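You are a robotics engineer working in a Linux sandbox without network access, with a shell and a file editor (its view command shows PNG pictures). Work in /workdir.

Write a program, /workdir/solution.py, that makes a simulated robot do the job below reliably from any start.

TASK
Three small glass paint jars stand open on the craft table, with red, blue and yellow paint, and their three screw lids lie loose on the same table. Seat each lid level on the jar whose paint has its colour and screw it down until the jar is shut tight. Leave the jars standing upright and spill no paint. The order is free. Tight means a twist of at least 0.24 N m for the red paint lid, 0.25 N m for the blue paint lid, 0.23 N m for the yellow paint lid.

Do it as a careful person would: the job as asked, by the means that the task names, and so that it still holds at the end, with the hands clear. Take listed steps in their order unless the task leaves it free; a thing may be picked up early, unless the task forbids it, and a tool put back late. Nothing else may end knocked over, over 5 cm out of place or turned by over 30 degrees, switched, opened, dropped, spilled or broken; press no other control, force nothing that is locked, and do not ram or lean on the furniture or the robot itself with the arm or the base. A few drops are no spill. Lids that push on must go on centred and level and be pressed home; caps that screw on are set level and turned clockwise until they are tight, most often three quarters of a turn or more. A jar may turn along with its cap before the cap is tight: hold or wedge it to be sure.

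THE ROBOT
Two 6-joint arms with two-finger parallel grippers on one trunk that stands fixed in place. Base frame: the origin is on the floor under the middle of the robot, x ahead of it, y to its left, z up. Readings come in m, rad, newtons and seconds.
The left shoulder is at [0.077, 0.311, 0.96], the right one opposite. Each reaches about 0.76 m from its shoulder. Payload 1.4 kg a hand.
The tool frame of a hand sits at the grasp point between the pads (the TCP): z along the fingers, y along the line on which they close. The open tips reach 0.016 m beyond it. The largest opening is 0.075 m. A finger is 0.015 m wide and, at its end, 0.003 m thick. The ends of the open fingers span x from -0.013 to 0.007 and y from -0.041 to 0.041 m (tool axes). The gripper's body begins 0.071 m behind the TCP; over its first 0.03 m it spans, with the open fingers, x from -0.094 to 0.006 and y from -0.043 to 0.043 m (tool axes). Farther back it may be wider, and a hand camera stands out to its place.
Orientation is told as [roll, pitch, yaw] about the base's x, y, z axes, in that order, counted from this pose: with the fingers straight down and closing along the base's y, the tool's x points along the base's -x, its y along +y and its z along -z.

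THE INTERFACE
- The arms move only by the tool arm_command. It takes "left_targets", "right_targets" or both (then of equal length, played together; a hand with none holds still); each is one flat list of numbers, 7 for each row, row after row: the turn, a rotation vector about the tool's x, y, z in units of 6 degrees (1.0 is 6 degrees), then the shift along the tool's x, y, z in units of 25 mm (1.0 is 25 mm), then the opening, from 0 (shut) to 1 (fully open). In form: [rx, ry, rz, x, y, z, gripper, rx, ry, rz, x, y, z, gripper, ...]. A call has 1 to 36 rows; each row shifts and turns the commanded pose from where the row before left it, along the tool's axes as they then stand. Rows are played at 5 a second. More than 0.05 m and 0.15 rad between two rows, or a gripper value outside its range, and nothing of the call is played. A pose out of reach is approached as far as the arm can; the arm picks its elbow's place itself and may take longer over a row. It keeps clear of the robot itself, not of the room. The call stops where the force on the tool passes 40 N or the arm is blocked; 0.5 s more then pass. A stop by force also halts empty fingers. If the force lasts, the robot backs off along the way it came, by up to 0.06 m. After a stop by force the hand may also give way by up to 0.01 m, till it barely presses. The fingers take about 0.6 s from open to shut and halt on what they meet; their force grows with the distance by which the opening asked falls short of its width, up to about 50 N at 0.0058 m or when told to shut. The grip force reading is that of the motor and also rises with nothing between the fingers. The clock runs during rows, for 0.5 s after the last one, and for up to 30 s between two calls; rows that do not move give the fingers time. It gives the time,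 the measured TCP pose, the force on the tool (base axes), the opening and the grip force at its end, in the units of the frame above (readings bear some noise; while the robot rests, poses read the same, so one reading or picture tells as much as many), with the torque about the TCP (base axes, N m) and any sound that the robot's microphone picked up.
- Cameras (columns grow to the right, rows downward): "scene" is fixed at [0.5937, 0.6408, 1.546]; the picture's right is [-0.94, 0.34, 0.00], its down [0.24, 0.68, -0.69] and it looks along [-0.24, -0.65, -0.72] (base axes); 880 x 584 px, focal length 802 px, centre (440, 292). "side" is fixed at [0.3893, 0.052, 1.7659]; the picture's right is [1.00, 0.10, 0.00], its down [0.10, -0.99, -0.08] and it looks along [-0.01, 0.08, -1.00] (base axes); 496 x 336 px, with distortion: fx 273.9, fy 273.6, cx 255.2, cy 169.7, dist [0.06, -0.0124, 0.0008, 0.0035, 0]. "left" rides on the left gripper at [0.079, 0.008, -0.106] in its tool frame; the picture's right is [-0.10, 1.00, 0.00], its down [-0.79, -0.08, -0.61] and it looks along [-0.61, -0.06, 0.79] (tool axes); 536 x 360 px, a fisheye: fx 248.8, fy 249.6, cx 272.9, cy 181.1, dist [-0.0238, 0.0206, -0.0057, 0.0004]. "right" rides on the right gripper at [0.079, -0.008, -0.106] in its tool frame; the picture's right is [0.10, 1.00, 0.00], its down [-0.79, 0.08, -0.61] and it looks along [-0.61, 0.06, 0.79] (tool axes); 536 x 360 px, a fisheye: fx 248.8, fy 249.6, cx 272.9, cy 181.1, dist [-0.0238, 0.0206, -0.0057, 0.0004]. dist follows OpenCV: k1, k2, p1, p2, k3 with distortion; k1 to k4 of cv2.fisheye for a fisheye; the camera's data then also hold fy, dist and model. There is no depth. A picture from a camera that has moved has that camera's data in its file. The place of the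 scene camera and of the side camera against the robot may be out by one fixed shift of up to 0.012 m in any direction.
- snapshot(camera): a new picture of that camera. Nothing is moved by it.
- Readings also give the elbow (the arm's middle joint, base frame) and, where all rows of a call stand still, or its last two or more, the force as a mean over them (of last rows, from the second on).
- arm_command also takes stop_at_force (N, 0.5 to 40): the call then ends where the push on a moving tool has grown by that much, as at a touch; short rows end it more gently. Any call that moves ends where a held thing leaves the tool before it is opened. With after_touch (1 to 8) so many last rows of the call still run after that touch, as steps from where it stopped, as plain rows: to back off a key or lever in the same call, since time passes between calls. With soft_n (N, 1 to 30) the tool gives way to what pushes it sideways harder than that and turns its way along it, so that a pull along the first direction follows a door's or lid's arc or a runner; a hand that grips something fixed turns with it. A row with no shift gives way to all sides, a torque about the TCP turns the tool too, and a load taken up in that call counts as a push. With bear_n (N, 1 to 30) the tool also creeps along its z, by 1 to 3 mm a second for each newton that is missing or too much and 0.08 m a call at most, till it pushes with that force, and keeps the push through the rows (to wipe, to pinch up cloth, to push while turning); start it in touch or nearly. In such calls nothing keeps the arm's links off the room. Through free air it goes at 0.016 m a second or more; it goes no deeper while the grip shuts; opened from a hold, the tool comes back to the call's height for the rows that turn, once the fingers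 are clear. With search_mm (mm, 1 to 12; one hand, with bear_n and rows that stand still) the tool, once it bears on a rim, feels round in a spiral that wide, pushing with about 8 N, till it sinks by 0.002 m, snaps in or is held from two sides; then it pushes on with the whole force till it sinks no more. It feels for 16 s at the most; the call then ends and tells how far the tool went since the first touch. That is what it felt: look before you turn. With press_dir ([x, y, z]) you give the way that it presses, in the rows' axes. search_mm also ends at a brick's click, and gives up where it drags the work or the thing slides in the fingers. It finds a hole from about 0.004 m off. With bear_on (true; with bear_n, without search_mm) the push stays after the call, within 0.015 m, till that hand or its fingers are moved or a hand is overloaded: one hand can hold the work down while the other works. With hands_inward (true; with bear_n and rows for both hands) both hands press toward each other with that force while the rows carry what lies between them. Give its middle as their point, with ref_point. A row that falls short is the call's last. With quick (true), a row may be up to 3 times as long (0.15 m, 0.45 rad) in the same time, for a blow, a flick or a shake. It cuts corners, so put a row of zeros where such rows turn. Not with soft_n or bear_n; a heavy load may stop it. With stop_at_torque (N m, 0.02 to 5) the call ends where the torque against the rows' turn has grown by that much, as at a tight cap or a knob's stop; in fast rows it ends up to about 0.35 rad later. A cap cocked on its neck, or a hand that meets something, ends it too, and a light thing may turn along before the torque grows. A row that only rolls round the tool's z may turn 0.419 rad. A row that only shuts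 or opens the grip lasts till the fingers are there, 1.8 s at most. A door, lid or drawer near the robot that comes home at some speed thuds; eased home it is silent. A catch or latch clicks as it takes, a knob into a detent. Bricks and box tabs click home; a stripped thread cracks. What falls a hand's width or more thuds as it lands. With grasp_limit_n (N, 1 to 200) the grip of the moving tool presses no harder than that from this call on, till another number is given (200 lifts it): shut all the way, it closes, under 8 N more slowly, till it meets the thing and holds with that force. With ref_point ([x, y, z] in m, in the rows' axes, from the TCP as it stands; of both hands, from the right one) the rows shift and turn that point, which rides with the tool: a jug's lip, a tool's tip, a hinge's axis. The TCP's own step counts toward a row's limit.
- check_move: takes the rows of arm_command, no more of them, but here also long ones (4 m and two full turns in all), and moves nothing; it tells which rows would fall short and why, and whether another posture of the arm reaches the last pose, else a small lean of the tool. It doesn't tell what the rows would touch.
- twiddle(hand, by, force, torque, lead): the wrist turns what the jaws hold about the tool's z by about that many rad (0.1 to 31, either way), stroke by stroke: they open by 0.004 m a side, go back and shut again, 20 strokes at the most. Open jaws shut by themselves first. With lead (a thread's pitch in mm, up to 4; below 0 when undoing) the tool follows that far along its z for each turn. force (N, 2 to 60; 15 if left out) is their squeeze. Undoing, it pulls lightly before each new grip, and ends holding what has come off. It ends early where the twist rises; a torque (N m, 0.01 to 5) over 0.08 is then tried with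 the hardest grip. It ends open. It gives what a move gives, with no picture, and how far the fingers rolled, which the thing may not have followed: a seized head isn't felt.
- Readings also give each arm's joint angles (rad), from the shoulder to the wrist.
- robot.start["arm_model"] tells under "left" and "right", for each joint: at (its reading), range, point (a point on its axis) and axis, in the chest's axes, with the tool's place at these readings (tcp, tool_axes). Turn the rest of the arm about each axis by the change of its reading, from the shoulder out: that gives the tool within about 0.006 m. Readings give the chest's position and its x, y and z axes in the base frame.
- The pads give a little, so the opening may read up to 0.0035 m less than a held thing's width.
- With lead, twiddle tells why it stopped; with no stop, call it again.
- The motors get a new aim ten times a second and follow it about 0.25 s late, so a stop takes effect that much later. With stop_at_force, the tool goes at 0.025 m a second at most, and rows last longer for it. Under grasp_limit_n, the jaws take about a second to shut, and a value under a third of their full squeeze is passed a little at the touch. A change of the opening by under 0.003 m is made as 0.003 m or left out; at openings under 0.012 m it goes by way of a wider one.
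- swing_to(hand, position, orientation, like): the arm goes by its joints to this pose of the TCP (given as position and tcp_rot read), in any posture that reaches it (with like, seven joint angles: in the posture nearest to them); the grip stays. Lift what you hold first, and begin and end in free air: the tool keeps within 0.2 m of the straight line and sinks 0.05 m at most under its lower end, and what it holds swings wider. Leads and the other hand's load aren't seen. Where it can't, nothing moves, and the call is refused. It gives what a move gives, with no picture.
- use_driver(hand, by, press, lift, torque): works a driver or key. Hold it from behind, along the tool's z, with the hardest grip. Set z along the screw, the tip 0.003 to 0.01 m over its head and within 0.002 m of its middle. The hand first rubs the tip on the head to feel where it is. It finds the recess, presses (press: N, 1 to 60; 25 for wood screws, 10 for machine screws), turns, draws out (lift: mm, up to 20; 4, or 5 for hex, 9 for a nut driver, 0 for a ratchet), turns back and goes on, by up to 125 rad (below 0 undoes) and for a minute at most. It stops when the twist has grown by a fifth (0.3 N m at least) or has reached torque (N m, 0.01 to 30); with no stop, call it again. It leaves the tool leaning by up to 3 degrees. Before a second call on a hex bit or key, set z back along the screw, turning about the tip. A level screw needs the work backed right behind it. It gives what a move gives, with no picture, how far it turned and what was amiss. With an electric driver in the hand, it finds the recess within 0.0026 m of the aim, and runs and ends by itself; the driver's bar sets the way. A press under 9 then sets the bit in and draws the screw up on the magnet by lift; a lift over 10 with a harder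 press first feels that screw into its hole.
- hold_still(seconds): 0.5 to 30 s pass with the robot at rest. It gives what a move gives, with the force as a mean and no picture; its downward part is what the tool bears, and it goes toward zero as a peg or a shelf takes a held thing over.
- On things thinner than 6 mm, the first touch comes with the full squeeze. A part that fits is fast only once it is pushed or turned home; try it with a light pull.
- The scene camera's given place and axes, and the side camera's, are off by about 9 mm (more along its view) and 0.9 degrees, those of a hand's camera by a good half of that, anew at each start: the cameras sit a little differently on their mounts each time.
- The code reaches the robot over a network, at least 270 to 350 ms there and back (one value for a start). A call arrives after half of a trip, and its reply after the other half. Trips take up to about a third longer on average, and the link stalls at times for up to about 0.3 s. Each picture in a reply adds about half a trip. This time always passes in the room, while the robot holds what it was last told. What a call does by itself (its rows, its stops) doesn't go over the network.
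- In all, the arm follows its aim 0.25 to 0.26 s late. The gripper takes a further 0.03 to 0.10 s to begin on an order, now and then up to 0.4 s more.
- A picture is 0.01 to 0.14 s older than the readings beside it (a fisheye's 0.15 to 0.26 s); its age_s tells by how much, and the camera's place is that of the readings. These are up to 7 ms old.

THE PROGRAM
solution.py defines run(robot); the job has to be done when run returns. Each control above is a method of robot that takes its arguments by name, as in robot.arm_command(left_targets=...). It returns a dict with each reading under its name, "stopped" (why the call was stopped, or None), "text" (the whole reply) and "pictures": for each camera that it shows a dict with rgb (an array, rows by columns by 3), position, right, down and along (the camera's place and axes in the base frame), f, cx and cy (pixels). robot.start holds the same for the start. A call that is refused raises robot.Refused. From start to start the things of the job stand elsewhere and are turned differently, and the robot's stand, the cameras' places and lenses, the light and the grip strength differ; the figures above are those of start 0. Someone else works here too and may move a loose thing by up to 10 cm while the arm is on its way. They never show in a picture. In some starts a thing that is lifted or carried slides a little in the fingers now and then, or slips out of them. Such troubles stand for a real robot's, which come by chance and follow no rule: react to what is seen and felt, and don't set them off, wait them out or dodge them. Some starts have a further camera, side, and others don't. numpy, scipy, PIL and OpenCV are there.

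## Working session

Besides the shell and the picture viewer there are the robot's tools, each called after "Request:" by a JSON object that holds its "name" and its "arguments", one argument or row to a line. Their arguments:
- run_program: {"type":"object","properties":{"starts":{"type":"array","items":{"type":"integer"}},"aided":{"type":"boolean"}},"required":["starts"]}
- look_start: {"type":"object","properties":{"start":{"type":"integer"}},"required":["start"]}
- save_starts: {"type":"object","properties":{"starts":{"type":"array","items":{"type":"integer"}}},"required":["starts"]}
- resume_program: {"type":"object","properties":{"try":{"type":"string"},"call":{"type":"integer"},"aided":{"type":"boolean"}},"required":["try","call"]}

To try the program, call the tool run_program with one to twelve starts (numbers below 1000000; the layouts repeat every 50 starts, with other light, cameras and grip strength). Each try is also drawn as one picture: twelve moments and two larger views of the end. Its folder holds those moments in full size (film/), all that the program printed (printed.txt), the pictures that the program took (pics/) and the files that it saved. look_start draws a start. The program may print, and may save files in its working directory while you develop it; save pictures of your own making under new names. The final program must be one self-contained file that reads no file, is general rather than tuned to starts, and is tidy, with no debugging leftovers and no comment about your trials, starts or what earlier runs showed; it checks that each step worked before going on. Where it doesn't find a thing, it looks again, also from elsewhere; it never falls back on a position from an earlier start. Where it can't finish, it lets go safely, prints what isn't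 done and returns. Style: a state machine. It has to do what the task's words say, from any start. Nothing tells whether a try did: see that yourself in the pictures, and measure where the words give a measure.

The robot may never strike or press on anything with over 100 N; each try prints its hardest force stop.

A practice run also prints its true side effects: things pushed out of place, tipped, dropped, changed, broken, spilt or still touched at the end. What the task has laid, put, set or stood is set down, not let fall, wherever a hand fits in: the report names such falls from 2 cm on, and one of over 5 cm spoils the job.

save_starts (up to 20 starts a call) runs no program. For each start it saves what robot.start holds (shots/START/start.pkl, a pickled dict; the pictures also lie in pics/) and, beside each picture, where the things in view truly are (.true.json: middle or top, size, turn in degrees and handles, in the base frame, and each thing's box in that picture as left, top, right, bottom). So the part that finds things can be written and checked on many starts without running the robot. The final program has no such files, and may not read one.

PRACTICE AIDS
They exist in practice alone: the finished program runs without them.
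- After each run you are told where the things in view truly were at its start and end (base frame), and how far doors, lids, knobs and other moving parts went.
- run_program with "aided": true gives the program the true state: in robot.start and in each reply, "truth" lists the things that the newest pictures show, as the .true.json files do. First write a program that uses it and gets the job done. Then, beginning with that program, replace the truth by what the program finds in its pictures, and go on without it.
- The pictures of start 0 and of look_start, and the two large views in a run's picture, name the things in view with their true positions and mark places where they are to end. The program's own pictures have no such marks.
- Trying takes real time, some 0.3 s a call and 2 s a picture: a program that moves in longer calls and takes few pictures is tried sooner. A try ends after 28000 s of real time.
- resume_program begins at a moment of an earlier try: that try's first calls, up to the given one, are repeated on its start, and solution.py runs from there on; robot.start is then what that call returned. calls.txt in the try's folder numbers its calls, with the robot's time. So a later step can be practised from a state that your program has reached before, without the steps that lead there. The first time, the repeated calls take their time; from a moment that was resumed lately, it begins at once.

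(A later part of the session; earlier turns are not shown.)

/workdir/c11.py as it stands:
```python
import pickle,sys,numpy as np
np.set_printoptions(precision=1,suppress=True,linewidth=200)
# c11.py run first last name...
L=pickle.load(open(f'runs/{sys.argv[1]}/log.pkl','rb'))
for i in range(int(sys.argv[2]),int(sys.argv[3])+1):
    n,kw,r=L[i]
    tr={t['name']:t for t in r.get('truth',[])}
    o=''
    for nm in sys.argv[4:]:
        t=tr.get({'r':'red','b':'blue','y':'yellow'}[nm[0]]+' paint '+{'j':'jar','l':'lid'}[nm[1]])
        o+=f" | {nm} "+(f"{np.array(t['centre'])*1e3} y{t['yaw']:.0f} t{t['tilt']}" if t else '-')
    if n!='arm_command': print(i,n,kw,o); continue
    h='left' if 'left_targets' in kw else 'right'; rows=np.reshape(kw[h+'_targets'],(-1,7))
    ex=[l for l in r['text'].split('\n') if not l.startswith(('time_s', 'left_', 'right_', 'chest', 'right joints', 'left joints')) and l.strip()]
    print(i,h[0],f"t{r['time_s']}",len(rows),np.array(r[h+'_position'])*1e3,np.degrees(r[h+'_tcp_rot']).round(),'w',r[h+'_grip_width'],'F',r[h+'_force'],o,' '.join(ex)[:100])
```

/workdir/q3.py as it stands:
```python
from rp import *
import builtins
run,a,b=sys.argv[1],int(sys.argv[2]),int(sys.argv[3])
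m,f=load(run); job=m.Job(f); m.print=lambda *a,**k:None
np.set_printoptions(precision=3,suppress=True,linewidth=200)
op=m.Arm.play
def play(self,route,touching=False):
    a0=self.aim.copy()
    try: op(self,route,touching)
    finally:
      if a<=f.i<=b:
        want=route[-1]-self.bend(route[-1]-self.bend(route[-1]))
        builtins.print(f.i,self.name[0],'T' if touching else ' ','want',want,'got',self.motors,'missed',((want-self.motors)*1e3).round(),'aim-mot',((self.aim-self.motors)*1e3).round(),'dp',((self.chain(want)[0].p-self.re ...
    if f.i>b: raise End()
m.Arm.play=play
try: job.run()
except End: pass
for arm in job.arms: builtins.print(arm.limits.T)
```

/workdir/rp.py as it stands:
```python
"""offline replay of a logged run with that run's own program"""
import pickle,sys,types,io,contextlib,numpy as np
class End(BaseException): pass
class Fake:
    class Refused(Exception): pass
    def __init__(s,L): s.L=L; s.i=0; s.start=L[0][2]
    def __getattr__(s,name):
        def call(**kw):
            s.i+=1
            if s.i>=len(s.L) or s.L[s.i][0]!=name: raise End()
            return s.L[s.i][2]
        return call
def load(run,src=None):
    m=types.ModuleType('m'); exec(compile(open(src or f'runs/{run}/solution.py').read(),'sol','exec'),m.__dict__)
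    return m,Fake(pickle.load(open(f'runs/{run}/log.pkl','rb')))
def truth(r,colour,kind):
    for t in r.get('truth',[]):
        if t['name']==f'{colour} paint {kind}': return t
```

```bash
cd /workdir; python3 q3.py 022_start15 46 104 | cut -c1-220; python3 c11.py 022_start15 46 104 yj yl | cut -c1-180
```

```text
46 l   want [ 0.963  0.828  2.02  -1.19   1.857  0.046] got [ 0.962  0.826  2.02  -1.193  1.859  0.045] missed [ 1.  3. -0.  3. -2.  1.] aim-mot [ 3. 14.  6. -7.  3.  1.] dp [-0.9 -0.3 -2.2] read [ 0.962  0.824  2.021 -1
47 l   want [ 0.963  1.053  1.948 -1.342  1.857  0.046] got [ 0.964  1.049  1.95  -1.338  1.854  0.045] missed [-1.  4. -2. -4.  3.  1.] aim-mot [  2.  16.  -7. -11.  -2.   1.] dp [ 0.7  0.4 -0.7] read [ 0.965  1.049  1.
48 l T want [ 0.963  1.087  1.932 -1.36   1.857  0.046] got [ 0.963  1.087  1.93  -1.358  1.854  0.046] missed [ 0.  0.  2. -3.  4.  0.] aim-mot [  2.  13.  -4. -12.   8.   2.] dp [ 0.1  0.8 -0.1] read [ 0.963  1.086  1.
50 r   want [0.238 0.949 0.903 1.509 1.456 0.841] got [-0.512 -0.015  1.696  1.525  1.586 -0.495] missed [ 750.  963. -793.  -16. -130. 1336.] aim-mot [ 3. 13. -6.  5. -4.  4.] dp [ 209.7  270.4 -139.4] read [-0.513 -0.0
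52 r   want [0.243 0.959 0.954 1.453 1.451 0.845] got [0.245 0.929 0.992 1.44  1.46  0.845] missed [ -2.  30. -39.  14. -10.   0.] aim-mot [  1.  23. -16.  14. -10.   4.] dp [ 3.7  1.6 -3.2] read [0.244 0.93  0.991 1.44 
53 r   want [0.243 0.959 0.954 1.453 1.451 0.845] got [0.242 0.951 0.966 1.446 1.458 0.846] missed [  1.   8. -12.   7.  -7.  -1.] aim-mot [ -2.  19. -14.   9.  -9.   3.] dp [ 0.3  1.5 -0.1] read [0.241 0.949 0.965 1.447
54 r   want [0.243 0.974 1.006 1.386 1.451 0.845] got [0.243 0.974 1.002 1.386 1.458 0.847] missed [-0.  0.  5. -0. -7. -2.] aim-mot [-2. 14.  9. -5. -9. -5.] dp [-1.4  0.7 -0.5] read [0.243 0.972 1.004 1.386 1.457 0.845
55 r   want [0.298 1.134 0.701 1.574 1.504 0.447] got [0.298 1.133 0.69  1.507 1.505 0.452] missed [-1.  1. 11. 68. -1. -4.] aim-mot [  2.  15.   1. -49.   3.  -6.] dp [-17.   -5.4   4. ] read [0.297 1.136 0.684 1.511 1.
56 r   want [0.298 1.134 0.701 1.574 1.504 0.447] got [0.299 1.114 0.784 1.517 1.506 0.449] missed [ -2.  20. -84.  57.  -2.  -2.] aim-mot [  1.  24.  -3. -49.   2.  -5.] dp [ 4.5  1.  10.6] read [0.298 1.112 0.789 1.515
57 r   want [0.298 1.134 0.701 1.574 1.504 0.447] got [0.299 1.114 0.784 1.517 1.506 0.449] missed [ -2.  20. -84.  57.  -2.  -2.] aim-mot [ -3.  14.  -6. -58.  -4.  -4.] dp [ 4.5  1.  10.6] read [0.298 1.112 0.787 1.515
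59 r T want [0.243 0.975 1.008 1.384 1.451 0.845] got [0.296 1.094 0.809 1.505 1.497 0.47 ] missed [ -53. -119.  199. -121.  -47.  375.] aim-mot [ -3. -14.   6.  -5.  -4.   4.] dp [ 3.4 -0.1  4.1] read [0.295 1.094 0.808
60 r T want [0.208 0.813 1.305 1.184 1.417 1.268] got [0.221 0.828 1.295 1.196 1.418 1.264] missed [-12. -15.  10. -12.  -1.   4.] aim-mot [-15. -28.  16. -16.  -5.   8.] dp [ 3.5 -4.   3.4] read [0.22  0.826 1.297 1.196
62 r   want [0.298 1.134 0.702 1.573 1.504 0.447] got [0.296 1.133 0.699 1.536 1.506 0.454] missed [ 1.  1.  3. 37. -2. -7.] aim-mot [  3.  15.  -4. -47.   3.  -8.] dp [-7.1 -1.6  1.8] read [0.297 1.131 0.702 1.545 1.506
63 r   want [0.298 1.134 0.702 1.573 1.504 0.447] got [0.298 1.109 0.802 1.516 1.507 0.451] missed [ -0.  25. -99.  57.  -3.  -4.] aim-mot [  2.  24.  -3. -47.  -6.  -6.] dp [ 7.3  2.5 10.8] read [0.297 1.107 0.805 1.513
64 r   want [0.298 1.134 0.703 1.573 1.504 0.447] got [0.297 1.107 0.807 1.513 1.506 0.451] missed [   0.   27. -105.   59.   -2.   -4.] aim-mot [  2.  14.  -6. -57.  -4.  -4.] dp [ 7.8  2.7 11.1] read [0.297 1.107 0.806
66 r T want [0.284 1.099 0.774 1.529 1.491 0.538] got [0.294 1.108 0.794 1.522 1.5   0.461] missed [-10.  -9. -20.   7.  -9.  76.] aim-mot [ -3. -14.  -6. -13.  -4.   4.] dp [6.  2.  7.1] read [0.293 1.107 0.794 1.522 1.
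67 r T want [0.233 0.937 1.079 1.337 1.441 0.94 ] got [0.245 0.94  1.093 1.341 1.448 0.941] missed [-12.  -3. -14.  -5.  -7.  -1.] aim-mot [-15. -16.  -7.  -9. -11.   3.] dp [ 6.6 -2.4  3.3] read [0.244 0.939 1.093 1.34 
68 r T want [0.224 0.9   1.148 1.291 1.432 1.037] got [0.235 0.899 1.168 1.289 1.434 1.04 ] missed [-12.   1. -20.   2.  -2.  -4.] aim-mot [-14. -12. -13.  -3.  -6.   0.] dp [ 6.6 -3.   3.3] read [0.236 0.897 1.169 1.288
69 r T want [0.208 0.813 1.306 1.183 1.417 1.268] got [0.22  0.812 1.325 1.179 1.422 1.268] missed [-12.   2. -19.   4.  -5.  -0.] aim-mot [-15. -11. -12.  -1.  -9.   4.] dp [ 6.3 -2.8  3.5] read [0.22  0.81  1.325 1.18 
71 r   want [0.298 1.134 0.704 1.571 1.504 0.447] got [0.301 1.132 0.706 1.536 1.5   0.46 ] missed [ -4.   2.  -2.  35.   4. -12.] aim-mot [  0.  15.  -7. -45.   7. -12.] dp [ 1.  -2.5 -0.5] read [0.302 1.131 0.71  1.569
72 r   want [0.298 1.134 0.704 1.571 1.504 0.447] got [0.3   1.109 0.794 1.518 1.505 0.459] missed [ -2.  25. -90.  53.  -1. -11.] aim-mot [ -4.  24. -16. -45.   4. -11.] dp [6.4 0.7 9.3] read [0.298 1.11  0.794 1.518 1.
73 r   want [0.298 1.134 0.704 1.571 1.504 0.447] got [0.3   1.111 0.789 1.518 1.504 0.46 ] missed [ -3.  24. -85.  53.   0. -12.] aim-mot [ -3.  14.  -6. -55.   4.  -4.] dp [ 5.5 -0.   9. ] read [0.3   1.11  0.789 1.518
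75 r T want [0.243 0.976 1.01  1.381 1.451 0.845] got [0.297 1.09  0.816 1.5   1.504 0.475] missed [ -54. -115.  194. -119.  -53.  370.] aim-mot [ -3. -14.   6.  -5.  -4.   4.] dp [3.3 0.4 3.6] read [0.295 1.091 0.813 1.
76 r T want [0.208 0.814 1.307 1.181 1.417 1.268] got [0.218 0.821 1.3   1.199 1.422 1.263] missed [-10.  -7.   6. -17.  -5.   5.] aim-mot [-12. -20.  13. -22.  -9.   9.] dp [ 4.3 -2.2  0.8] read [0.218 0.82  1.299 1.201
78 r   want [0.298 1.134 0.706 1.569 1.504 0.447] got [0.299 1.125 0.707 1.536 1.507 0.46 ] missed [ -1.   9.  -1.  33.  -3. -12.] aim-mot [  2.  20.  -7. -43.   2. -12.] dp [-3.  -1.4 -2.1] read [0.298 1.124 0.709 1.559
79 r   want [0.298 1.134 0.706 1.569 1.504 0.447] got [0.299 1.116 0.736 1.528 1.506 0.459] missed [ -1.  19. -30.  41.  -2. -12.] aim-mot [  2.  14.  -6. -53.  -4.  -4.] dp [-4.2 -2.1  1.4] read [0.298 1.115 0.735 1.529
80 r   want [0.298 1.134 0.706 1.569 1.504 0.447] got [0.296 1.107 0.774 1.525 1.506 0.448] missed [  1.  28. -68.  44.  -2.  -1.] aim-mot [ -2.  24. -16. -43.  -5.  -4.] dp [2.5 1.6 4. ] read [0.297 1.108 0.771 1.527 1.
82 r T want [0.284 1.099 0.777 1.525 1.491 0.538] got [0.296 1.11  0.767 1.531 1.505 0.446] missed [-13. -11.  10.  -5. -15.  92.] aim-mot [ -3. -14.   6. -10.  -4.   4.] dp [2.1 1.5 2.3] read [0.295 1.11  0.764 1.532 1.
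83 r T want [0.233 0.938 1.081 1.334 1.441 0.94 ] got [0.239 0.961 1.057 1.356 1.439 0.915] missed [ -6. -23.  24. -22.   2.  25.] aim-mot [ -9. -36.  30. -27.  -2.  29.] dp [ 2.8 -1.5  2.8] read [0.239 0.962 1.054 1.358
84 r T want [0.224 0.901 1.15  1.287 1.432 1.037] got [0.228 0.92  1.136 1.302 1.424 1.02 ] missed [ -4. -19.  15. -15.   8.  16.] aim-mot [ -6. -32.  21. -19.   4.  20.] dp [ 2.7 -1.9  3. ] read [0.227 0.92  1.134 1.304
85 r T want [0.216 0.864 1.219 1.241 1.425 1.135] got [0.222 0.888 1.193 1.262 1.419 1.111] missed [ -5. -25.  25. -21.   6.  24.] aim-mot [ -8. -38.  32. -26.  10.  28.] dp [ 2.1 -2.3  3. ] read [0.222 0.888 1.192 1.264
86 r T want [0.208 0.814 1.308 1.18  1.417 1.268] got [0.215 0.832 1.295 1.188 1.413 1.257] missed [ -6. -17.  13.  -9.   4.  11.] aim-mot [ -9. -30.  19. -13.   0.  15.] dp [ 1.8 -2.8  3.5] read [0.215 0.833 1.293 1.19 
88 r   want [0.298 1.135 0.708 1.567 1.504 0.447] got [0.297 1.164 0.666 1.536 1.511 0.443] missed [  1. -29.  41.  31.  -6.   4.] aim-mot [  3.   4.   3. -42.  -0.  -1.] dp [-6.7 -0.5  5.7] read [0.297 1.162 0.668 1.564
89 r   want [0.298 1.135 0.707 1.567 1.504 0.447] got [0.298 1.137 0.743 1.527 1.51  0.443] missed [ -1.  -2. -36.  41.  -5.   4.] aim-mot [  3. -14.   6. -51.  -4.   4.] dp [-0.4  0.6 10.5] read [0.298 1.136 0.742 1.527
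90 r   want [0.298 1.135 0.708 1.567 1.504 0.447] got [0.3   1.131 0.728 1.53  1.51  0.443] missed [ -3.   4. -21.  37.  -5.   4.] aim-mot [  3. -14.  -6. -51.  -4.   4.] dp [-3.5 -1.2  5.5] read [0.3   1.129 0.728 1.531
92 r T want [0.284 1.1   0.778 1.524 1.491 0.538] got [0.279 1.058 0.862 1.47  1.503 0.522] missed [  5.  42. -84.  54. -12.  15.] aim-mot [  2.  28. -78.  46. -16.  19.] dp [2.4 5.3 2.4] read [0.279 1.058 0.862 1.47  1.
93 r T want [0.27  1.063 0.848 1.481 1.478 0.629] got [0.266 1.055 0.87  1.475 1.491 0.613] missed [  4.   8. -22.   6. -14.  16.] aim-mot [  2.  22. -29.  11. -18.  20.] dp [2.3 5.2 1.4] read [0.265 1.056 0.867 1.477 1.
94 r T want [0.258 1.026 0.918 1.437 1.465 0.721] got [0.253 1.031 0.922 1.447 1.476 0.705] missed [  5.  -5.  -4.  -9. -11.  16.] aim-mot [  2. -18.   3. -14. -15.  19.] dp [2.7 5.1 1.9] read [0.253 1.033 0.918 1.45  1.
95 r T want [0.246 0.989 0.989 1.393 1.454 0.814] got [0.242 0.994 0.989 1.409 1.468 0.803] missed [  5.  -5.  -0. -16. -13.  11.] aim-mot [  2. -19.   6. -21. -17.  15.] dp [3.3 5.3 1.2] read [0.241 0.993 0.99  1.407 1.
96 r T want [0.236 0.951 1.059 1.347 1.444 0.908] got [0.231 0.954 1.062 1.362 1.455 0.89 ] missed [  5.  -3.  -3. -15. -11.  19.] aim-mot [  2. -16.   3. -19. -15.  23.] dp [4.  5.3 1.1] read [0.23  0.955 1.059 1.365 1.
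97 r T want [0.227 0.914 1.128 1.301 1.435 1.004] got [0.222 0.918 1.129 1.321 1.446 0.987] missed [  5.  -4.  -1. -20. -11.  18.] aim-mot [  2. -17.   6. -24. -15.  21.] dp [4.6 5.2 0.8] read [0.222 0.916 1.129 1.321 1.
98 r T want [0.208 0.815 1.308 1.178 1.417 1.268] got [0.206 0.819 1.304 1.207 1.432 1.255] missed [  3.  -4.   5. -28. -15.  14.] aim-mot [  0. -17.  11. -33. -19.  17.] dp [5.2 4.8 0. ] read [0.204 0.819 1.306 1.206 1.
100 r   want [0.298 1.135 0.709 1.565 1.504 0.447] got [0.273 1.058 0.86  1.536 1.489 0.592] missed [  25.   76. -151.   29.   15. -144.] aim-mot [  3.  14.  -6. -49.   4.  -4.] dp [15.2  6.5 -3.9] read [0.272 1.056 0.86
101 r   want [0.298 1.135 0.709 1.565 1.504 0.447] got [0.298 1.105 0.765 1.535 1.5   0.449] missed [ -0.  30. -56.  31.   5.  -2.] aim-mot [  2.  24. -16. -40.   7.  -5.] dp [ 2.8 -0.1 -0.2] read [0.298 1.103 0.766 1.53
103 r T want [0.284 1.1   0.78  1.522 1.491 0.538] got [0.296 1.099 0.785 1.524 1.512 0.459] missed [-12.   1.  -5.  -2. -21.  78.] aim-mot [ -3. -14.   6.  -6.  -4.   4.] dp [3.2 2.5 0.8] read [0.295 1.098 0.787 1.524 1
104 r T want [0.233 0.939 1.083 1.33  1.441 0.94 ] got [0.236 0.95  1.073 1.35  1.449 0.895] missed [ -3. -11.  10. -20.  -8.  45.] aim-mot [ -6. -24.  17. -24. -12.  49.] dp [4.3 2.3 1. ] read [0.236 0.948 1.077 1.347 1
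[[-2.583 -1.536  0.035 -1.536  0.035 -2.059]
 [ 3.019  2.059  3.054  1.536  3.107  2.059]]
[[-2.583 -1.536  0.035 -1.536  0.035 -2.059]
 [ 3.019  2.059  3.054  1.536  3.107  2.059]]
46 l t97.0 1 [ 424.2 -143.9  859.3] [-16. -85. -23.] w 0.075 F [1.2, -1.9, 1.1]  | yj [ 440. -146.  794.] y-26 t0 | yl [ 440. -146.  827.] y-81 t0 
47 l t99.7 9 [ 422.8 -144.9  792.9] [-13. -85. -26.] w 0.075 F [-1.9, 2.6, 3.0]  | yj [ 440. -146.  794.] y-26 t0 | yl [ 440. -146.  827.] y-81 t0 
48 l t101.1 3 [ 423.4 -145.3  782.8] [-14. -85. -25.] w 0.075 F [-2.8, 3.6, 6.0]  | yj [ 440. -146.  794.] y-26 t0 | yl [ 440. -146.  827.] y-81 t0 
49 l t102.8 1 [ 424.1 -145.   782.9] [-15. -85. -24.] w 0.0504 F [-0.8, 2.5, 2.1]  | yj [ 440. -146.  794.] y-26 t0 | yl [ 440. -146.  827.] y-81 t0 
50 r t103.9 17 [ 233.4 -424.5 1019.9] [ 1.  4. -1.] w 0.0645 F [-1.8, 0.3, -2.4]  | yj [ 440. -146.  794.] y-26 t0 | yl [ 440. -146.  827.] y-81 t0 right hand out of reach, approac
51 snapshot {'camera': 'right'}  | yj [ 440. -146.  794.] y-26 t0 | yl [ 440. -146.  827.] y-81 t0
52 r t110.9 27 [ 438.  -153.1  866.7] [ -5.  13. -36.] w 0.0645 F [-5.0, -1.3, 0.0]  | yj [ 440. -146.  794.] y-25 t0 | yl [ 440. -146.  827.] y-81 t0 
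53 r t111.9 1 [ 441.4 -153.   863.6] [ -5.  13. -36.] w 0.0645 F [-11.6, -2.8, 0.0]  | yj [ 440. -146.  794.] y-25 t0 | yl [ 440. -146.  827.] y-81 t0 
54 r t113.3 3 [ 443.  -152.2  843.9] [ -5.  13. -36.] w 0.0645 F [-0.7, 0.2, 0.5]  | yj [ 440. -146.  794.] y-25 t0 | yl [ 440. -146.  827.] y-81 t0 
55 r t115.3 4 [ 460.2 -145.8  842.2] [-1. 11. -9.] w 0.0573 F [7.8, 2.9, 0.2]  | yj [ 440. -146.  794.] y-25 t0 | yl [ 440. -146.  827.] y-80 t0 
56 r t116.5 2 [ 438.7 -152.2  835.6] [ -4.  16. -10.] w 0.0573 F [-3.3, -1.6, -0.3]  | yj [ 440. -146.  794.] y-25 t0 | yl [ 440. -146.  827.] y-80 t0 
57 r t117.5 1 [ 438.7 -152.2  835.6] [ -4.  16. -10.] w 0.0573 F [-5.5, -1.6, -1.0]  | yj [ 440. -146.  794.] y-25 t0 | yl [ 440. -146.  827.] y-80 t0 right hand out of reach, appr
58 r t119.3 1 [ 439.9 -150.2  838.8] [ -3.  16. -10.] w 0.0429 F [-0.9, 0.6, -0.3]  | yj [ 440. -147.  794.] y-26 t0 | yl [ 439. -147.  827.] y-80 t0 
59 r t120.4 6 [ 438.2 -151.4  838.6] [ -3.  15. -11.] w 0.0429 F [-1.6, -1.2, -1.7]  | yj [ 439. -148.  794.] y-26 t0 | yl [ 439. -148.  827.] y-82 t0 right hand out of reach, appr
60 r t123.7 12 [ 436.2 -147.5  835.4] [ -7.  11. -61.] w 0.0429 F [3.0, 2.4, -1.8]  | yj [ 439. -150.  798.] y-26 t1 | yl [ 439. -149.  831.] y-131 t1 
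61 r t124.9 1 [ 435.3 -151.8  838.9] [ -8.  11. -62.] w 0.057 F [4.3, 1.0, -1.3]  | yj [ 438. -149.  794.] y-26 t0 | yl [ 439. -149.  827.] y-131 t0 
62 r t127.5 8 [ 450.3 -149.6  843.9] [ -3.  14. -10.] w 0.057 F [8.9, 2.2, 0.0]  | yj [ 438. -149.  794.] y-26 t0 | yl [ 439. -149.  827.] y-131 t0 
63 r t128.5 1 [ 435.9 -153.7  834.9] [ -4.  16. -10.] w 0.057 F [0.9, -0.4, -1.4]  | yj [ 438. -149.  794.] y-26 t0 | yl [ 439. -149.  827.] y-131 t0 
64 r t129.5 1 [ 435.4 -153.9  834.6] [ -4.  16. -10.] w 0.057 F [-5.7, -2.3, -2.3]  | yj [ 438. -149.  794.] y-26 t0 | yl [ 439. -149.  827.] y-131 t0 right hand out of reach, appr
65 r t131.4 1 [ 437.1 -152.   837.7] [ -4.  16. -10.] w 0.0429 F [-2.8, 0.4, 0.5]  | yj [ 438. -150.  794.] y-26 t0 | yl [ 438. -150.  827.] y-131 t0 
66 r t132.4 2 [ 436.9 -153.3  837.4] [ -4.  16. -11.] w 0.0429 F [-4.8, -0.7, -1.3]  | yj [ 438. -150.  794.] y-26 t0 | yl [ 438. -150.  827.] y-132 t0 right hand out of reach, app
67 r t134.7 7 [ 434.6 -149.1  838.1] [ -7.  13. -41.] w 0.0429 F [-0.1, 1.4, -2.7]  | yj [ 439. -150.  799.] y-26 t1 | yl [ 438. -150.  831.] y-162 t1 
68 r t136.0 2 [ 434.2 -148.5  837.3] [ -7.  13. -48.] w 0.0429 F [-0.5, 2.1, -2.6]  | yj [ 438. -151.  799.] y-26 t1 | yl [ 438. -150.  831.] y-168 t1 
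69 r t137.6 4 [ 433.4 -148.7  834.9] [ -7.  11. -61.] w 0.0429 F [0.1, 2.5, -3.4]  | yj [ 437. -152.  799.] y-27 t1 | yl [ 437. -152.  831.] y178 t1 
70 r t138.9 1 [ 430.5 -151.5  840. ] [ -8.  11. -62.] w 0.057 F [3.8, 1.0, -2.0]  | yj [ 437. -151.  794.] y-26 t0 | yl [ 437. -151.  826.] y178 t0 
71 r t141.3 8 [ 442.2 -148.7  845.8] [ -3.  16. -10.] w 0.057 F [0.8, -1.1, 1.5]  | yj [ 439. -149.  794.] y-25 t0 | yl [ 439. -148.  826.] y-178 t0 
72 r t142.3 1 [ 436.8 -151.9  836. ] [ -4.  16. -10.] w 0.057 F [4.5, 1.4, -2.3]  | yj [ 439. -149.  794.] y-25 t0 | yl [ 439. -148.  826.] y-178 t0 
73 r t143.4 1 [ 437.7 -151.2  836.3] [ -4.  16. -10.] w 0.057 F [-2.1, -0.9, -1.1]  | yj [ 439. -149.  794.] y-25 t0 | yl [ 439. -148.  826.] y-178 t0 right hand out of reach, appr
74 r t145.0 1 [ 439.1 -151.3  838.6] [ -4.  15. -10.] w 0.0432 F [1.5, -0.1, 0.3]  | yj [ 439. -149.  794.] y-26 t0 | yl [ 439. -149.  826.] y-178 t0 
75 r t146.0 6 [ 438.3 -151.9  838.2] [ -4.  15. -11.] w 0.0432 F [4.3, 0.6, -1.6]  | yj [ 439. -149.  794.] y-26 t0 | yl [ 439. -149.  826.] y-178 t0 right hand out of reach, appro
76 r t149.1 11 [ 435.4 -149.3  837.1] [ -7.  11. -61.] w 0.0432 F [6.5, 3.1, -3.3]  | yj [ 438. -152.  800.] y-26 t2 | yl [ 438. -151.  831.] y132 t2 
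77 r t150.3 1 [ 436.4 -151.2  845.1] [ -7.  11. -62.] w 0.0573 F [2.8, 1.1, -0.8]  | yj [ 437. -151.  794.] y-26 t1 | yl [ 437. -150.  826.] y132 t1 
78 r t152.8 8 [ 446.2 -149.8  846.9] [ -3.  14. -10.] w 0.0573 F [-6.8, -2.0, 0.5]  | yj [ 438. -150.  794.] y-26 t0 | yl [ 438. -149.  826.] y135 t0 
79 r t153.8 1 [ 447.4 -149.1  843.4] [ -3.  14. -10.] w 0.0573 F [-0.1, -0.1, 0.6]  | yj [ 438. -150.  794.] y-26 t0 | yl [ 438. -149.  826.] y135 t0 right hand out of reach, appro
80 r t154.8 1 [ 440.7 -152.8  840.8] [ -3.  15. -10.] w 0.0573 F [-0.4, 0.4, -0.4]  | yj [ 438. -150.  794.] y-26 t0 | yl [ 438. -149.  825.] y135 t0 
81 r t156.7 1 [ 440.8 -152.8  841.3] [ -3.  15. -10.] w 0.0432 F [-3.4, -1.4, 0.3]  | yj [ 438. -150.  794.] y-26 t0 | yl [ 438. -150.  825.] y135 t0 
82 r t157.7 2 [ 440.8 -152.8  841.3] [ -3.  15. -10.] w 0.0432 F [-3.4, -1.3, -0.6]  | yj [ 438. -150.  794.] y-26 t0 | yl [ 438. -150.  825.] y135 t0 right hand out of reach, appr
83 r t159.9 7 [ 438.4 -150.   837.7] [ -6.  14. -40.] w 0.0432 F [6.7, 2.2, 0.5]  | yj [ 439. -149.  794.] y-26 t1 | yl [ 439. -149.  825.] y105 t1 
84 r t161.2 2 [ 438.1 -149.6  836.6] [ -6.  14. -47.] w 0.0432 F [7.6, 2.5, 0.0]  | yj [ 439. -149.  794.] y-26 t1 | yl [ 439. -149.  825.] y98 t1 
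85 r t162.4 2 [ 438.2 -149.2  835.7] [ -7.  13. -53.] w 0.0432 F [6.3, 2.4, -0.1]  | yj [ 439. -149.  794.] y-26 t1 | yl [ 439. -149.  825.] y93 t1 
86 r t163.8 3 [ 437.9 -148.7  833.9] [ -7.  12. -61.] w 0.0432 F [5.5, 1.9, 0.1]  | yj [ 439. -149.  794.] y-26 t0 | yl [ 439. -149.  825.] y84 t0 
87 r t165.0 1 [ 438.  -150.2  833.8] [ -7.  12. -61.] w 0.0573 F [4.9, 2.0, -0.6]  | yj [ 438. -149.  794.] y-26 t0 | yl [ 439. -149.  825.] y84 t0 
88 r t167.7 9 [ 449.9 -150.7  838.6] [-3. 14. -9.] w 0.0573 F [2.9, 0.7, 0.8]  | yj [ 439. -149.  794.] y-25 t0 | yl [ 439. -148.  825.] y87 t0 
89 r t168.7 1 [ 443.6 -151.8  833.8] [-3. 15. -9.] w 0.0573 F [-11.0, -3.4, -0.9]  | yj [ 439. -148.  794.] y-25 t0 | yl [ 439. -148.  825.] y87 t0 right hand out of reach, approac
90 r t169.7 1 [ 446.7 -150.   838.8] [-3. 14. -9.] w 0.0573 F [5.4, 1.3, -0.5]  | yj [ 439. -148.  794.] y-25 t0 | yl [ 439. -148.  825.] y87 t0 right hand out of reach, approached
91 r t171.6 1 [ 446.5 -150.9  840.7] [-3. 14. -9.] w 0.0429 F [4.1, 0.8, 0.4]  | yj [ 439. -148.  794.] y-25 t0 | yl [ 439. -148.  825.] y87 t0 
92 r t172.8 2 [ 440.5 -156.6  840.7] [ -4.  14. -15.] w 0.0429 F [-2.7, -1.1, -2.1]  | yj [ 435. -152.  794.] y-26 t0 | yl [ 436. -152.  825.] y82 t0 
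93 r t174.1 2 [ 440.3 -156.6  841.1] [ -5.  15. -21.] w 0.0429 F [3.4, 3.1, 0.1]  | yj [ 436. -152.  795.] y-26 t1 | yl [ 436. -152.  826.] y76 t1 
94 r t175.3 2 [ 439.5 -156.5  839.9] [ -6.  15. -27.] w 0.0429 F [-0.5, -0.2, -1.8]  | yj [ 436. -152.  795.] y-26 t1 | yl [ 436. -152.  825.] y70 t1 
95 r t176.6 2 [ 438.5 -156.8  839.9] [ -6.  14. -34.] w 0.0429 F [-6.4, -1.8, -2.9]  | yj [ 435. -153.  795.] y-26 t1 | yl [ 435. -152.  826.] y64 t1 
96 r t177.8 2 [ 437.4 -156.8  839.2] [ -7.  14. -39.] w 0.0429 F [6.5, 1.5, -1.8]  | yj [ 435. -153.  795.] y-26 t1 | yl [ 435. -152.  826.] y58 t1 
97 r t179.0 2 [ 436.3 -156.7  838.6] [ -7.  13. -45.] w 0.0429 F [6.7, 1.1, -1.1]  | yj [ 435. -153.  796.] y-27 t1 | yl [ 435. -153.  826.] y52 t1 
98 r t180.7 4 [ 434.5 -156.3  836.9] [ -8.  11. -62.] w 0.0429 F [5.6, 1.4, -2.4]  | yj [ 434. -154.  797.] y-27 t1 | yl [ 435. -153.  827.] y36 t2 
99 r t181.9 1 [ 429.  -157.4  838.4] [ -9.  11. -62.] w 0.057 F [4.9, 0.8, -2.0]  | yj [ 435. -153.  794.] y-27 t1 | yl [ 435. -153.  824.] y36 t1 
100 r t184.3 9 [ 428.  -157.7  847.7] [ -6.  17. -20.] w 0.057 F [5.3, 1.5, 0.8]  | yj [ 434. -153.  794.] y-27 t0 | yl [ 434. -153.  824.] y41 t0 right hand out of reach, approach
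101 r t185.7 3 [ 440.4 -151.1  844. ] [ -3.  15. -10.] w 0.057 F [8.7, 1.8, 0.4]  | yj [ 434. -153.  794.] y-27 t0 | yl [ 434. -153.  824.] y41 t0 
102 r t187.6 1 [ 440.2 -153.5  841.9] [ -4.  15. -10.] w 0.0429 F [-1.4, 0.0, -0.3]  | yj [ 436. -151.  794.] y-26 t0 | yl [ 436. -151.  824.] y42 t0 
103 r t188.6 2 [ 439.7 -153.8  841.8] [ -4.  15. -10.] w 0.0429 F [-1.5, -1.3, 0.0]  | yj [ 436. -151.  794.] y-26 t0 | yl [ 436. -151.  824.] y41 t0 right hand out of reach, appro
104 r t190.8 7 [ 436.9 -153.8  838.5] [ -6.  14. -39.] w 0.0429 F [5.7, 0.8, 0.0]  | yj [ 436. -151.  794.] y-26 t0 | yl [ 436. -151.  824.] y13 t0 
```

```bash
cd /workdir; python3 c11.py 022_start13 222 231 bj | cut -c1-200; python3 q3.py 022_start13 222 231 | cut -c1-220; sed -n '50,70p' runs/022_start16/dev.txt | cut -c1-250
```

```text
222 l t438.9 7 [558.9 -36.7 818. ] [  0. -35. -33.] w 0.0512 F [-11.0, 8.1, -0.9]  | bj [564. -23. 803.] y149 t0 
223 l t440.6 2 [570.4 -40.6 817. ] [  0. -35. -32.] w 0.0512 F [-10.4, 5.9, -0.9]  | bj [574. -29. 802.] y149 t0 
224 l t441.9 2 [569.9 -40.4 809.9] [  0. -35. -32.] w 0.0512 F [-9.7, 7.5, -1.5]  | bj [574. -28. 795.] y149 t1 
225 l t443.1 1 [574.  -43.  812.5] [  0. -36. -32.] w 0.0723 F [4.3, -2.8, 0.6]  | bj [573. -28. 794.] y148 t0 
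226 l t445.2 6 [578.3 -44.9 907. ] [  0. -39. -32.] w 0.0723 F [-4.4, 2.7, 0.0]  | bj [573. -28. 794.] y148 t0 
227 snapshot {'camera': 'left'}  | bj [573. -28. 794.] y148 t0
228 r t447.0 1 [ 246.9 -421.5 1020.4] [ 1. -1. -5.] w 0.0749 F [0.8, 0.5, -1.0]  | bj [573. -28. 794.] y148 t0 
229 l t448.2 1 [575.8 -43.5 900.4] [  0. -37. -32.] w 0.0723 F [-10.5, 6.9, -2.2]  | bj [573. -28. 794.] y148 t0 
230 l t453.1 8 [542.3 152.9 873. ] [  2. -16. -17.] w 0.0723 F [9.6, -2.0, 2.3]  | bj [573. -28. 794.] y148 t0 
231 snapshot {'camera': 'left'}  | bj [573. -28. 794.] y148 t0
222 l   want [0.599 1.07  0.921 0.532 1.593 0.023] got [0.597 1.077 0.912 0.544 1.588 0.014] missed [  2.  -8.   9. -12.   6.   8.] aim-mot [-1. 10. -1. -0. -0.  2.] dp [ 0.9 -1.1  2.7] read [0.597 1.077 0.913 0.545 1.58
223 l   want [0.592 1.154 0.754 0.614 1.593 0.023] got [0.593 1.157 0.761 0.616 1.593 0.021] missed [-1. -3. -7. -2.  1.  1.] aim-mot [ -3.  14. -12.   6.   4.   5.] dp [ 2.6 -0.8  4.2] read [0.593 1.159 0.757 0.62  1.59
224 l T want [0.592 1.163 0.772 0.587 1.593 0.023] got [0.593 1.162 0.778 0.596 1.593 0.022] missed [-1.  1. -6. -9.  1.  1.] aim-mot [ -4.  17.   1. -16.   5.   5.] dp [ 3.3 -1.1  2.3] read [0.593 1.162 0.778 0.595 1.59
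226 l   want [0.593 1.166 0.467 0.883 1.594 0.023] got [0.591 1.13  0.486 0.848 1.594 0.025] missed [  2.  36. -19.  34.   1.  -2.] aim-mot [ -1.  25. -17.  17.   3.   2.] dp [ -5.8   2.9 -18.5] read [0.592 1.134 0.475 0
228 r   want [-0.503 -0.03   1.698  1.473  1.561 -0.416] got [-0.507 -0.03   1.693  1.474  1.557 -0.418] missed [ 4. -0.  5. -1.  4.  2.] aim-mot [-0. -1. -3.  4. -1. -3.] dp [-0.6  0.6 -1. ] read [-0.506 -0.031  1.693  
229 l   want [0.591 1.13  0.486 0.849 1.594 0.025] got [0.592 1.169 0.423 0.899 1.595 0.027] missed [ -1. -39.  63. -51.  -1.  -2.] aim-mot [-2.  6.  3. -2.  3.  1.] dp [ 2.5 -1.4  6.6] read [0.592 1.168 0.428 0.897 1.59
230 l   want [0.309 0.883 0.956 0.97  1.595 0.024] got [0.305 0.899 0.946 1.011 1.602 0.01 ] missed [  4. -16.  10. -41.  -7.  14.] aim-mot [ -0. -24.  13.  -4.  -2.   5.] dp [ 7.3 -6.   6.1] read [0.305 0.899 0.944 1.01
[[-2.583 -1.536  0.035 -1.536  0.035 -2.059]
 [ 3.019  2.059  3.054  1.536  3.107  2.059]]
[[-2.583 -1.536  0.035 -1.536  0.035 -2.059]
 [ 3.019  2.059  3.054  1.536  3.107  2.059]]
   stroke#203 turned 284 [0.46, 0.5] True (15.0, 1, 0.824) (-136.0, 1)
[399s #203] release_jar blue
   look#208 r top 758.5 edge 260 | bc [ -1.6 -14.5  -0.8] m0.11 v1.0 s0.97 | Tjar [330. 186. 794.] y-136.0 t0 | Tlid [330. 186. 824.] y15.0 t0
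[409s #208] return_jar blue
[409s #208] move_jar blue
   look#211 l top 758.5 edge 260 | bc [ -2.6 -12.9  -0.9] m0.05 v1.0 s0.99 | Tjar [330. 186. 794.] y-136.0 t0 | Tlid [330. 186. 824.] y15.0 t0
   look#222 l top 758.3 edge 260 | bc [-34.9  -3.   -1.7] m0.05 v1.0 s0.96 | Tjar [494.  12. 794.] y-147.0 t0 | Tlid [494.  12. 824.] y4.0 t0
move_jar: the yellow jar is no longer where it was
[441s #222] recover blue
[444s #224] bring_jar red
[444s #224] move_jar red
   look#226 l top 758.6 edge 260 | rl [ 11.8 -25.6  -1.4] m0.04 v1.0 s1.02 | rj [ 15.  -28.4  -1.4] m0.11 v1.0 s1.00 | Tjar [513. 186. 794.] y-179.0 t0 | Tlid [420. 170. 767.] y-90.0 t0
move_jar: the yellow jar is no longer where it was
[449s #226] recover red
[452s #228] bring_jar red
[452s #228] move_jar red
   look#230 l top 758.4 edge 261 | rl  | rj [ -0.9 -24.8  -1.6] m0.11 v1.0 s1.04 | Tjar [513. 186. 794.] y-179.0 t0 | Tlid [420. 170. 767.] y-90.0 t0
move_jar: the red jar is no longer where it was
[456s #230] recover red
[459s #232] bring_jar red
[459s #232] move_jar red
```

```bash
cd /workdir; sed -n '58,84p' runs/022_start15/dev.txt | cut -c1-250; python3 c11.py 022_start15 216 240 bj | cut -c1-200; sed -n '68,82p' runs/022_start22/dev.txt | cut -c1-250
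```

```text
   look#213 r top 757.9 edge 376 | bc [-13.1  19.6  -2.7] m0.10 v0.8 s0.91 | Tjar [438. 250. 794.] y20.0 t0 | Tlid [438. 250. 824.] y10.0 t0
[392s #213] return_jar blue
[392s #213] move_jar blue
   look#216 l top 757.6 edge 377 | bc [-12.8  24.4  -1.4] m0.04 v1.0 s0.98 | Tjar [438. 250. 794.] y20.0 t0 | Tlid [438. 250. 824.] y10.0 t0
   #222 stopped in row 7 (left hand): the held thing left the tool; the commanded pose is now the measured one
move_jar: the left arm was stopped: stopped in row 7 (left hand): the held thing left the tool; the commanded pose is now the measured one
[418s #222] recover blue
   #223 right hand out of reach, approached as far as the arm can: row 1 (row 1: joint 4 at its end (1 is at the shoulder); short by 0.01 m and 0.035 rad)
[421s #225] search blue
   look#227 l top 757.9 edge 377 | bc [-9.7 32.  -1.9] m0.05 v1.0 s1.04 | Tjar [537. 238. 794.] y18.0 t0 | Tlid [537. 238. 824.] y7.0 t0
[426s #227] return_jar blue
[426s #227] move_jar blue
   look#229 l top 757.9 edge 377 | bc [-10.6  29.7  -2.4] m0.05 v1.0 s1.00 | Tjar [537. 238. 794.] y18.0 t0 | Tlid [537. 238. 824.] y7.0 t0
   look#241 l top 757.9 edge 377 | bc?  | Tjar [617.  56. 794.] y1.0 t0 | Tlid [617.  56. 824.] y-10.0 t0
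move_jar: the blue jar cannot be made out
[451s #241] recover blue
[454s #243] search blue
   look#245 l top 757.9 edge 377 | bc [-26.   48.   -2.1] m0.05 v1.0 s0.98 | Tjar [617.  56. 794.] y1.0 t0 | Tlid [617.  56. 824.] y-10.0 t0
[457s #245] bring_jar red
[457s #245] move_jar red
   look#247 l top 757.5 edge 377 | rl [-3.  28.  -2.1] m0.05 v1.0 s0.99 | rj [ 1.  24.5 -1.8] m0.10 v1.0 s1.00 | Tjar [462.  94. 794.] y-14.0 t0 | Tlid [520. 170. 767.] y-90.0 t0
move_jar: the blue jar is no longer where it was
[461s #247] recover red
[464s #249] bring_jar red
[464s #249] move_jar red
   look#251 l top 757.4 edge 377 | rl [-2.8 30.1 -1.6] m0.06 v0.6 s0.99 | rj [ 1.9 26.4 -1.9] m0.11 v1.0 s1.00 | Tjar [462.  94. 794.] y-14.0 t0 | Tlid [520. 170. 767.] y-90.0 t0
   look#260 l top 757.2 edge 377 | rl  | rj [ 1.5 21.6 -2.8] m0.12 v1.0 s1.00 | Tjar [417.  98. 794.] y-16.0 t0 | Tlid [520. 170. 767.] y-90.0 t0
216 snapshot {'camera': 'left'}  | bj [438. 250. 794.] y20 t0
217 l t407.3 2 [433.4 248.2 858.2] [ -2. -32.  -7.] w 0.0717 F [1.8, -0.7, 2.4]  | bj [438. 250. 794.] y20 t0 
218 l t409.6 7 [432.  247.8 804. ] [ -2. -32.  -7.] w 0.0717 F [-1.0, 1.2, 3.6]  | bj [438. 250. 794.] y20 t0 
219 l t411.3 1 [432.1 248.2 802.9] [ -2. -32.  -7.] w 0.0513 F [-2.8, 0.1, 2.0]  | bj [437. 250. 794.] y20 t0 
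220 l t412.5 2 [427.4 248.8 805.1] [ -2. -31.  -7.] w 0.0513 F [1.9, 0.6, -4.8]  | bj [432. 250. 795.] y20 t1 
221 l t414.9 7 [486.2 239.8 805.1] [ -2. -31.  -7.] w 0.0513 F [-7.4, 1.2, -0.1]  | bj [490. 239. 796.] y18 t1 
222 l t417.5 7 [563.9 231.6 817.6] [ -2. -33.  -7.] w 0.0357 F [0.5, -0.2, -0.3]  | bj [537. 237. 794.] y18 t1 stopped in row 7 (left hand): the held thing left the tool; the commanded pose is now the
223 r t418.5 1 [ 236.8 -430.8 1024.3] [ 0.  3. -1.] w 0.075 F [0.2, -0.5, 0.5]  | bj [537. 237. 794.] y18 t1 right hand out of reach, approached as far as the arm can: row 1 (row 1: joint 4 at its end
224 l t419.7 1 [563.8 231.4 817.5] [ -2. -33.  -7.] w 0.0537 F [0.8, 0.0, -0.3]  | bj [537. 238. 794.] y18 t0 
225 l t421.4 4 [562.3 231.3 875.9] [ -2. -33.  -7.] w 0.0537 F [-0.9, 0.8, -3.8]  | bj [537. 238. 794.] y18 t0 
226 l t425.7 13 [505.3 249.  979.9] [ -2. -12.  -3.] w 0.0747 F [-6.5, 0.1, -3.3]  | bj [537. 238. 794.] y18 t0 
227 snapshot {'camera': 'left'}  | bj [537. 238. 794.] y18 t0
228 l t431.6 13 [533.2 236.1 875. ] [ -3. -31.   9.] w 0.0717 F [4.4, 0.6, -0.1]  | bj [537. 238. 794.] y18 t0 
229 snapshot {'camera': 'left'}  | bj [537. 238. 794.] y18 t0
230 l t433.5 2 [534.2 235.4 857.5] [ -3. -32.   9.] w 0.0717 F [-0.1, 0.5, 2.9]  | bj [537. 238. 794.] y18 t0 
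231 l t435.7 7 [533.3 235.1 802.5] [ -3. -31.   9.] w 0.0717 F [0.8, 0.4, 1.7]  | bj [537. 238. 794.] y18 t0 
232 l t437.4 1 [532.9 235.4 801.4] [ -3. -31.   9.] w 0.0507 F [-2.0, 0.7, 0.7]  | bj [537. 238. 794.] y18 t0 
233 l t438.6 2 [530.1 236.5 803.6] [ -3. -30.   9.] w 0.0507 F [6.7, -0.5, -4.4]  | bj [533. 238. 795.] y18 t1 
234 l t440.9 7 [583.3 194.5 805. ] [ -3. -30.   5.] w 0.0507 F [-8.5, 1.8, -0.8]  | bj [587. 198. 797.] y14 t1 
235 l t443.1 7 [614.5 119.3 807.6] [ -3. -30.  -2.] w 0.0507 F [-6.6, 3.1, -2.7]  | bj [619. 123. 798.] y7 t1 
236 l t445.4 7 [610.7  56.7 807.9] [ -3. -31.  -8.] w 0.0507 F [-6.6, 2.6, -2.2]  | bj [615.  61. 798.] y1 t1 
237 l t446.5 1 [610.8  51.9 807.8] [ -3. -31.  -8.] w 0.0507 F [-14.2, 6.4, -0.5]  | bj [615.  56. 798.] y1 t1 
238 l t447.7 2 [612.3  50.9 804.8] [ -3. -32.  -8.] w 0.0504 F [0.6, 0.0, -0.6]  | bj [616.  55. 794.] y1 t1 
239 l t449.0 1 [617.1  48.5 809.8] [ -4. -33.  -8.] w 0.0714 F [14.1, -6.2, -1.0]  | bj [617.  56. 794.] y1 t0 
240 l t450.8 5 [621.3  46.2 886.3] [ -4. -35.  -7.] w 0.0714 F [-5.0, 2.7, 0.9]  | bj [617.  56. 794.] y1 t0 
   #297 right hand out of reach, approached as far as the arm can: row 3 (row 3: the arm would meet the robot's body; short by 0.003 m and 0.0 rad)
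   #298 the right forearm leant on something, up to 8 N
[558s #298] screw_lid red
   look#300 l top 755.6 edge 274 | rc [ 0.4 -2.2 -4.6] m0.04 v0.9 s1.02 | Tjar [320. 301. 794.] y-65.0 t0 | Tlid [320. 301. 827.] y-78.0 t0
   stroke#308 turned 52 [0.09, 0.08] False (-129.0, 1, 0.827) (-66.0, 1)
   stroke#315 turned 104 [0.08, 0.13] False (-179.0, 0, 0.826) (-67.0, 0)
   stroke#322 turned 156 [0.1, 0.1] False (164.0, 1, 0.826) (-67.0, 1)
screw_lid: the red lid is not in the fingers
[610s #324] recover red
   #328 the right forearm leant on something, up to 6 N
[621s #329] hold_jar red
   look#331 r top 755.5 edge 273 | rc [ 0.5 -4.3 -6.8] m0.15 v0.8 s0.97 | Tjar [331. 296. 794.] y-67.0 t0 | Tlid [331. 296. 826.] y-130.0 t0
[632s #336] screw_lid red
   look#338 l top 755.5 edge 273 | rc [-0.1 -1.7 -4.5] m0.07 v0.9 s1.01 | Tjar [333. 295. 794.] y-67.0 t0 | Tlid [333. 295. 826.] y-130.0 t0
   stroke#346 turned 208 [0.08, 0.04] False (179.0, 0, 0.826) (-67.0, 0)
```

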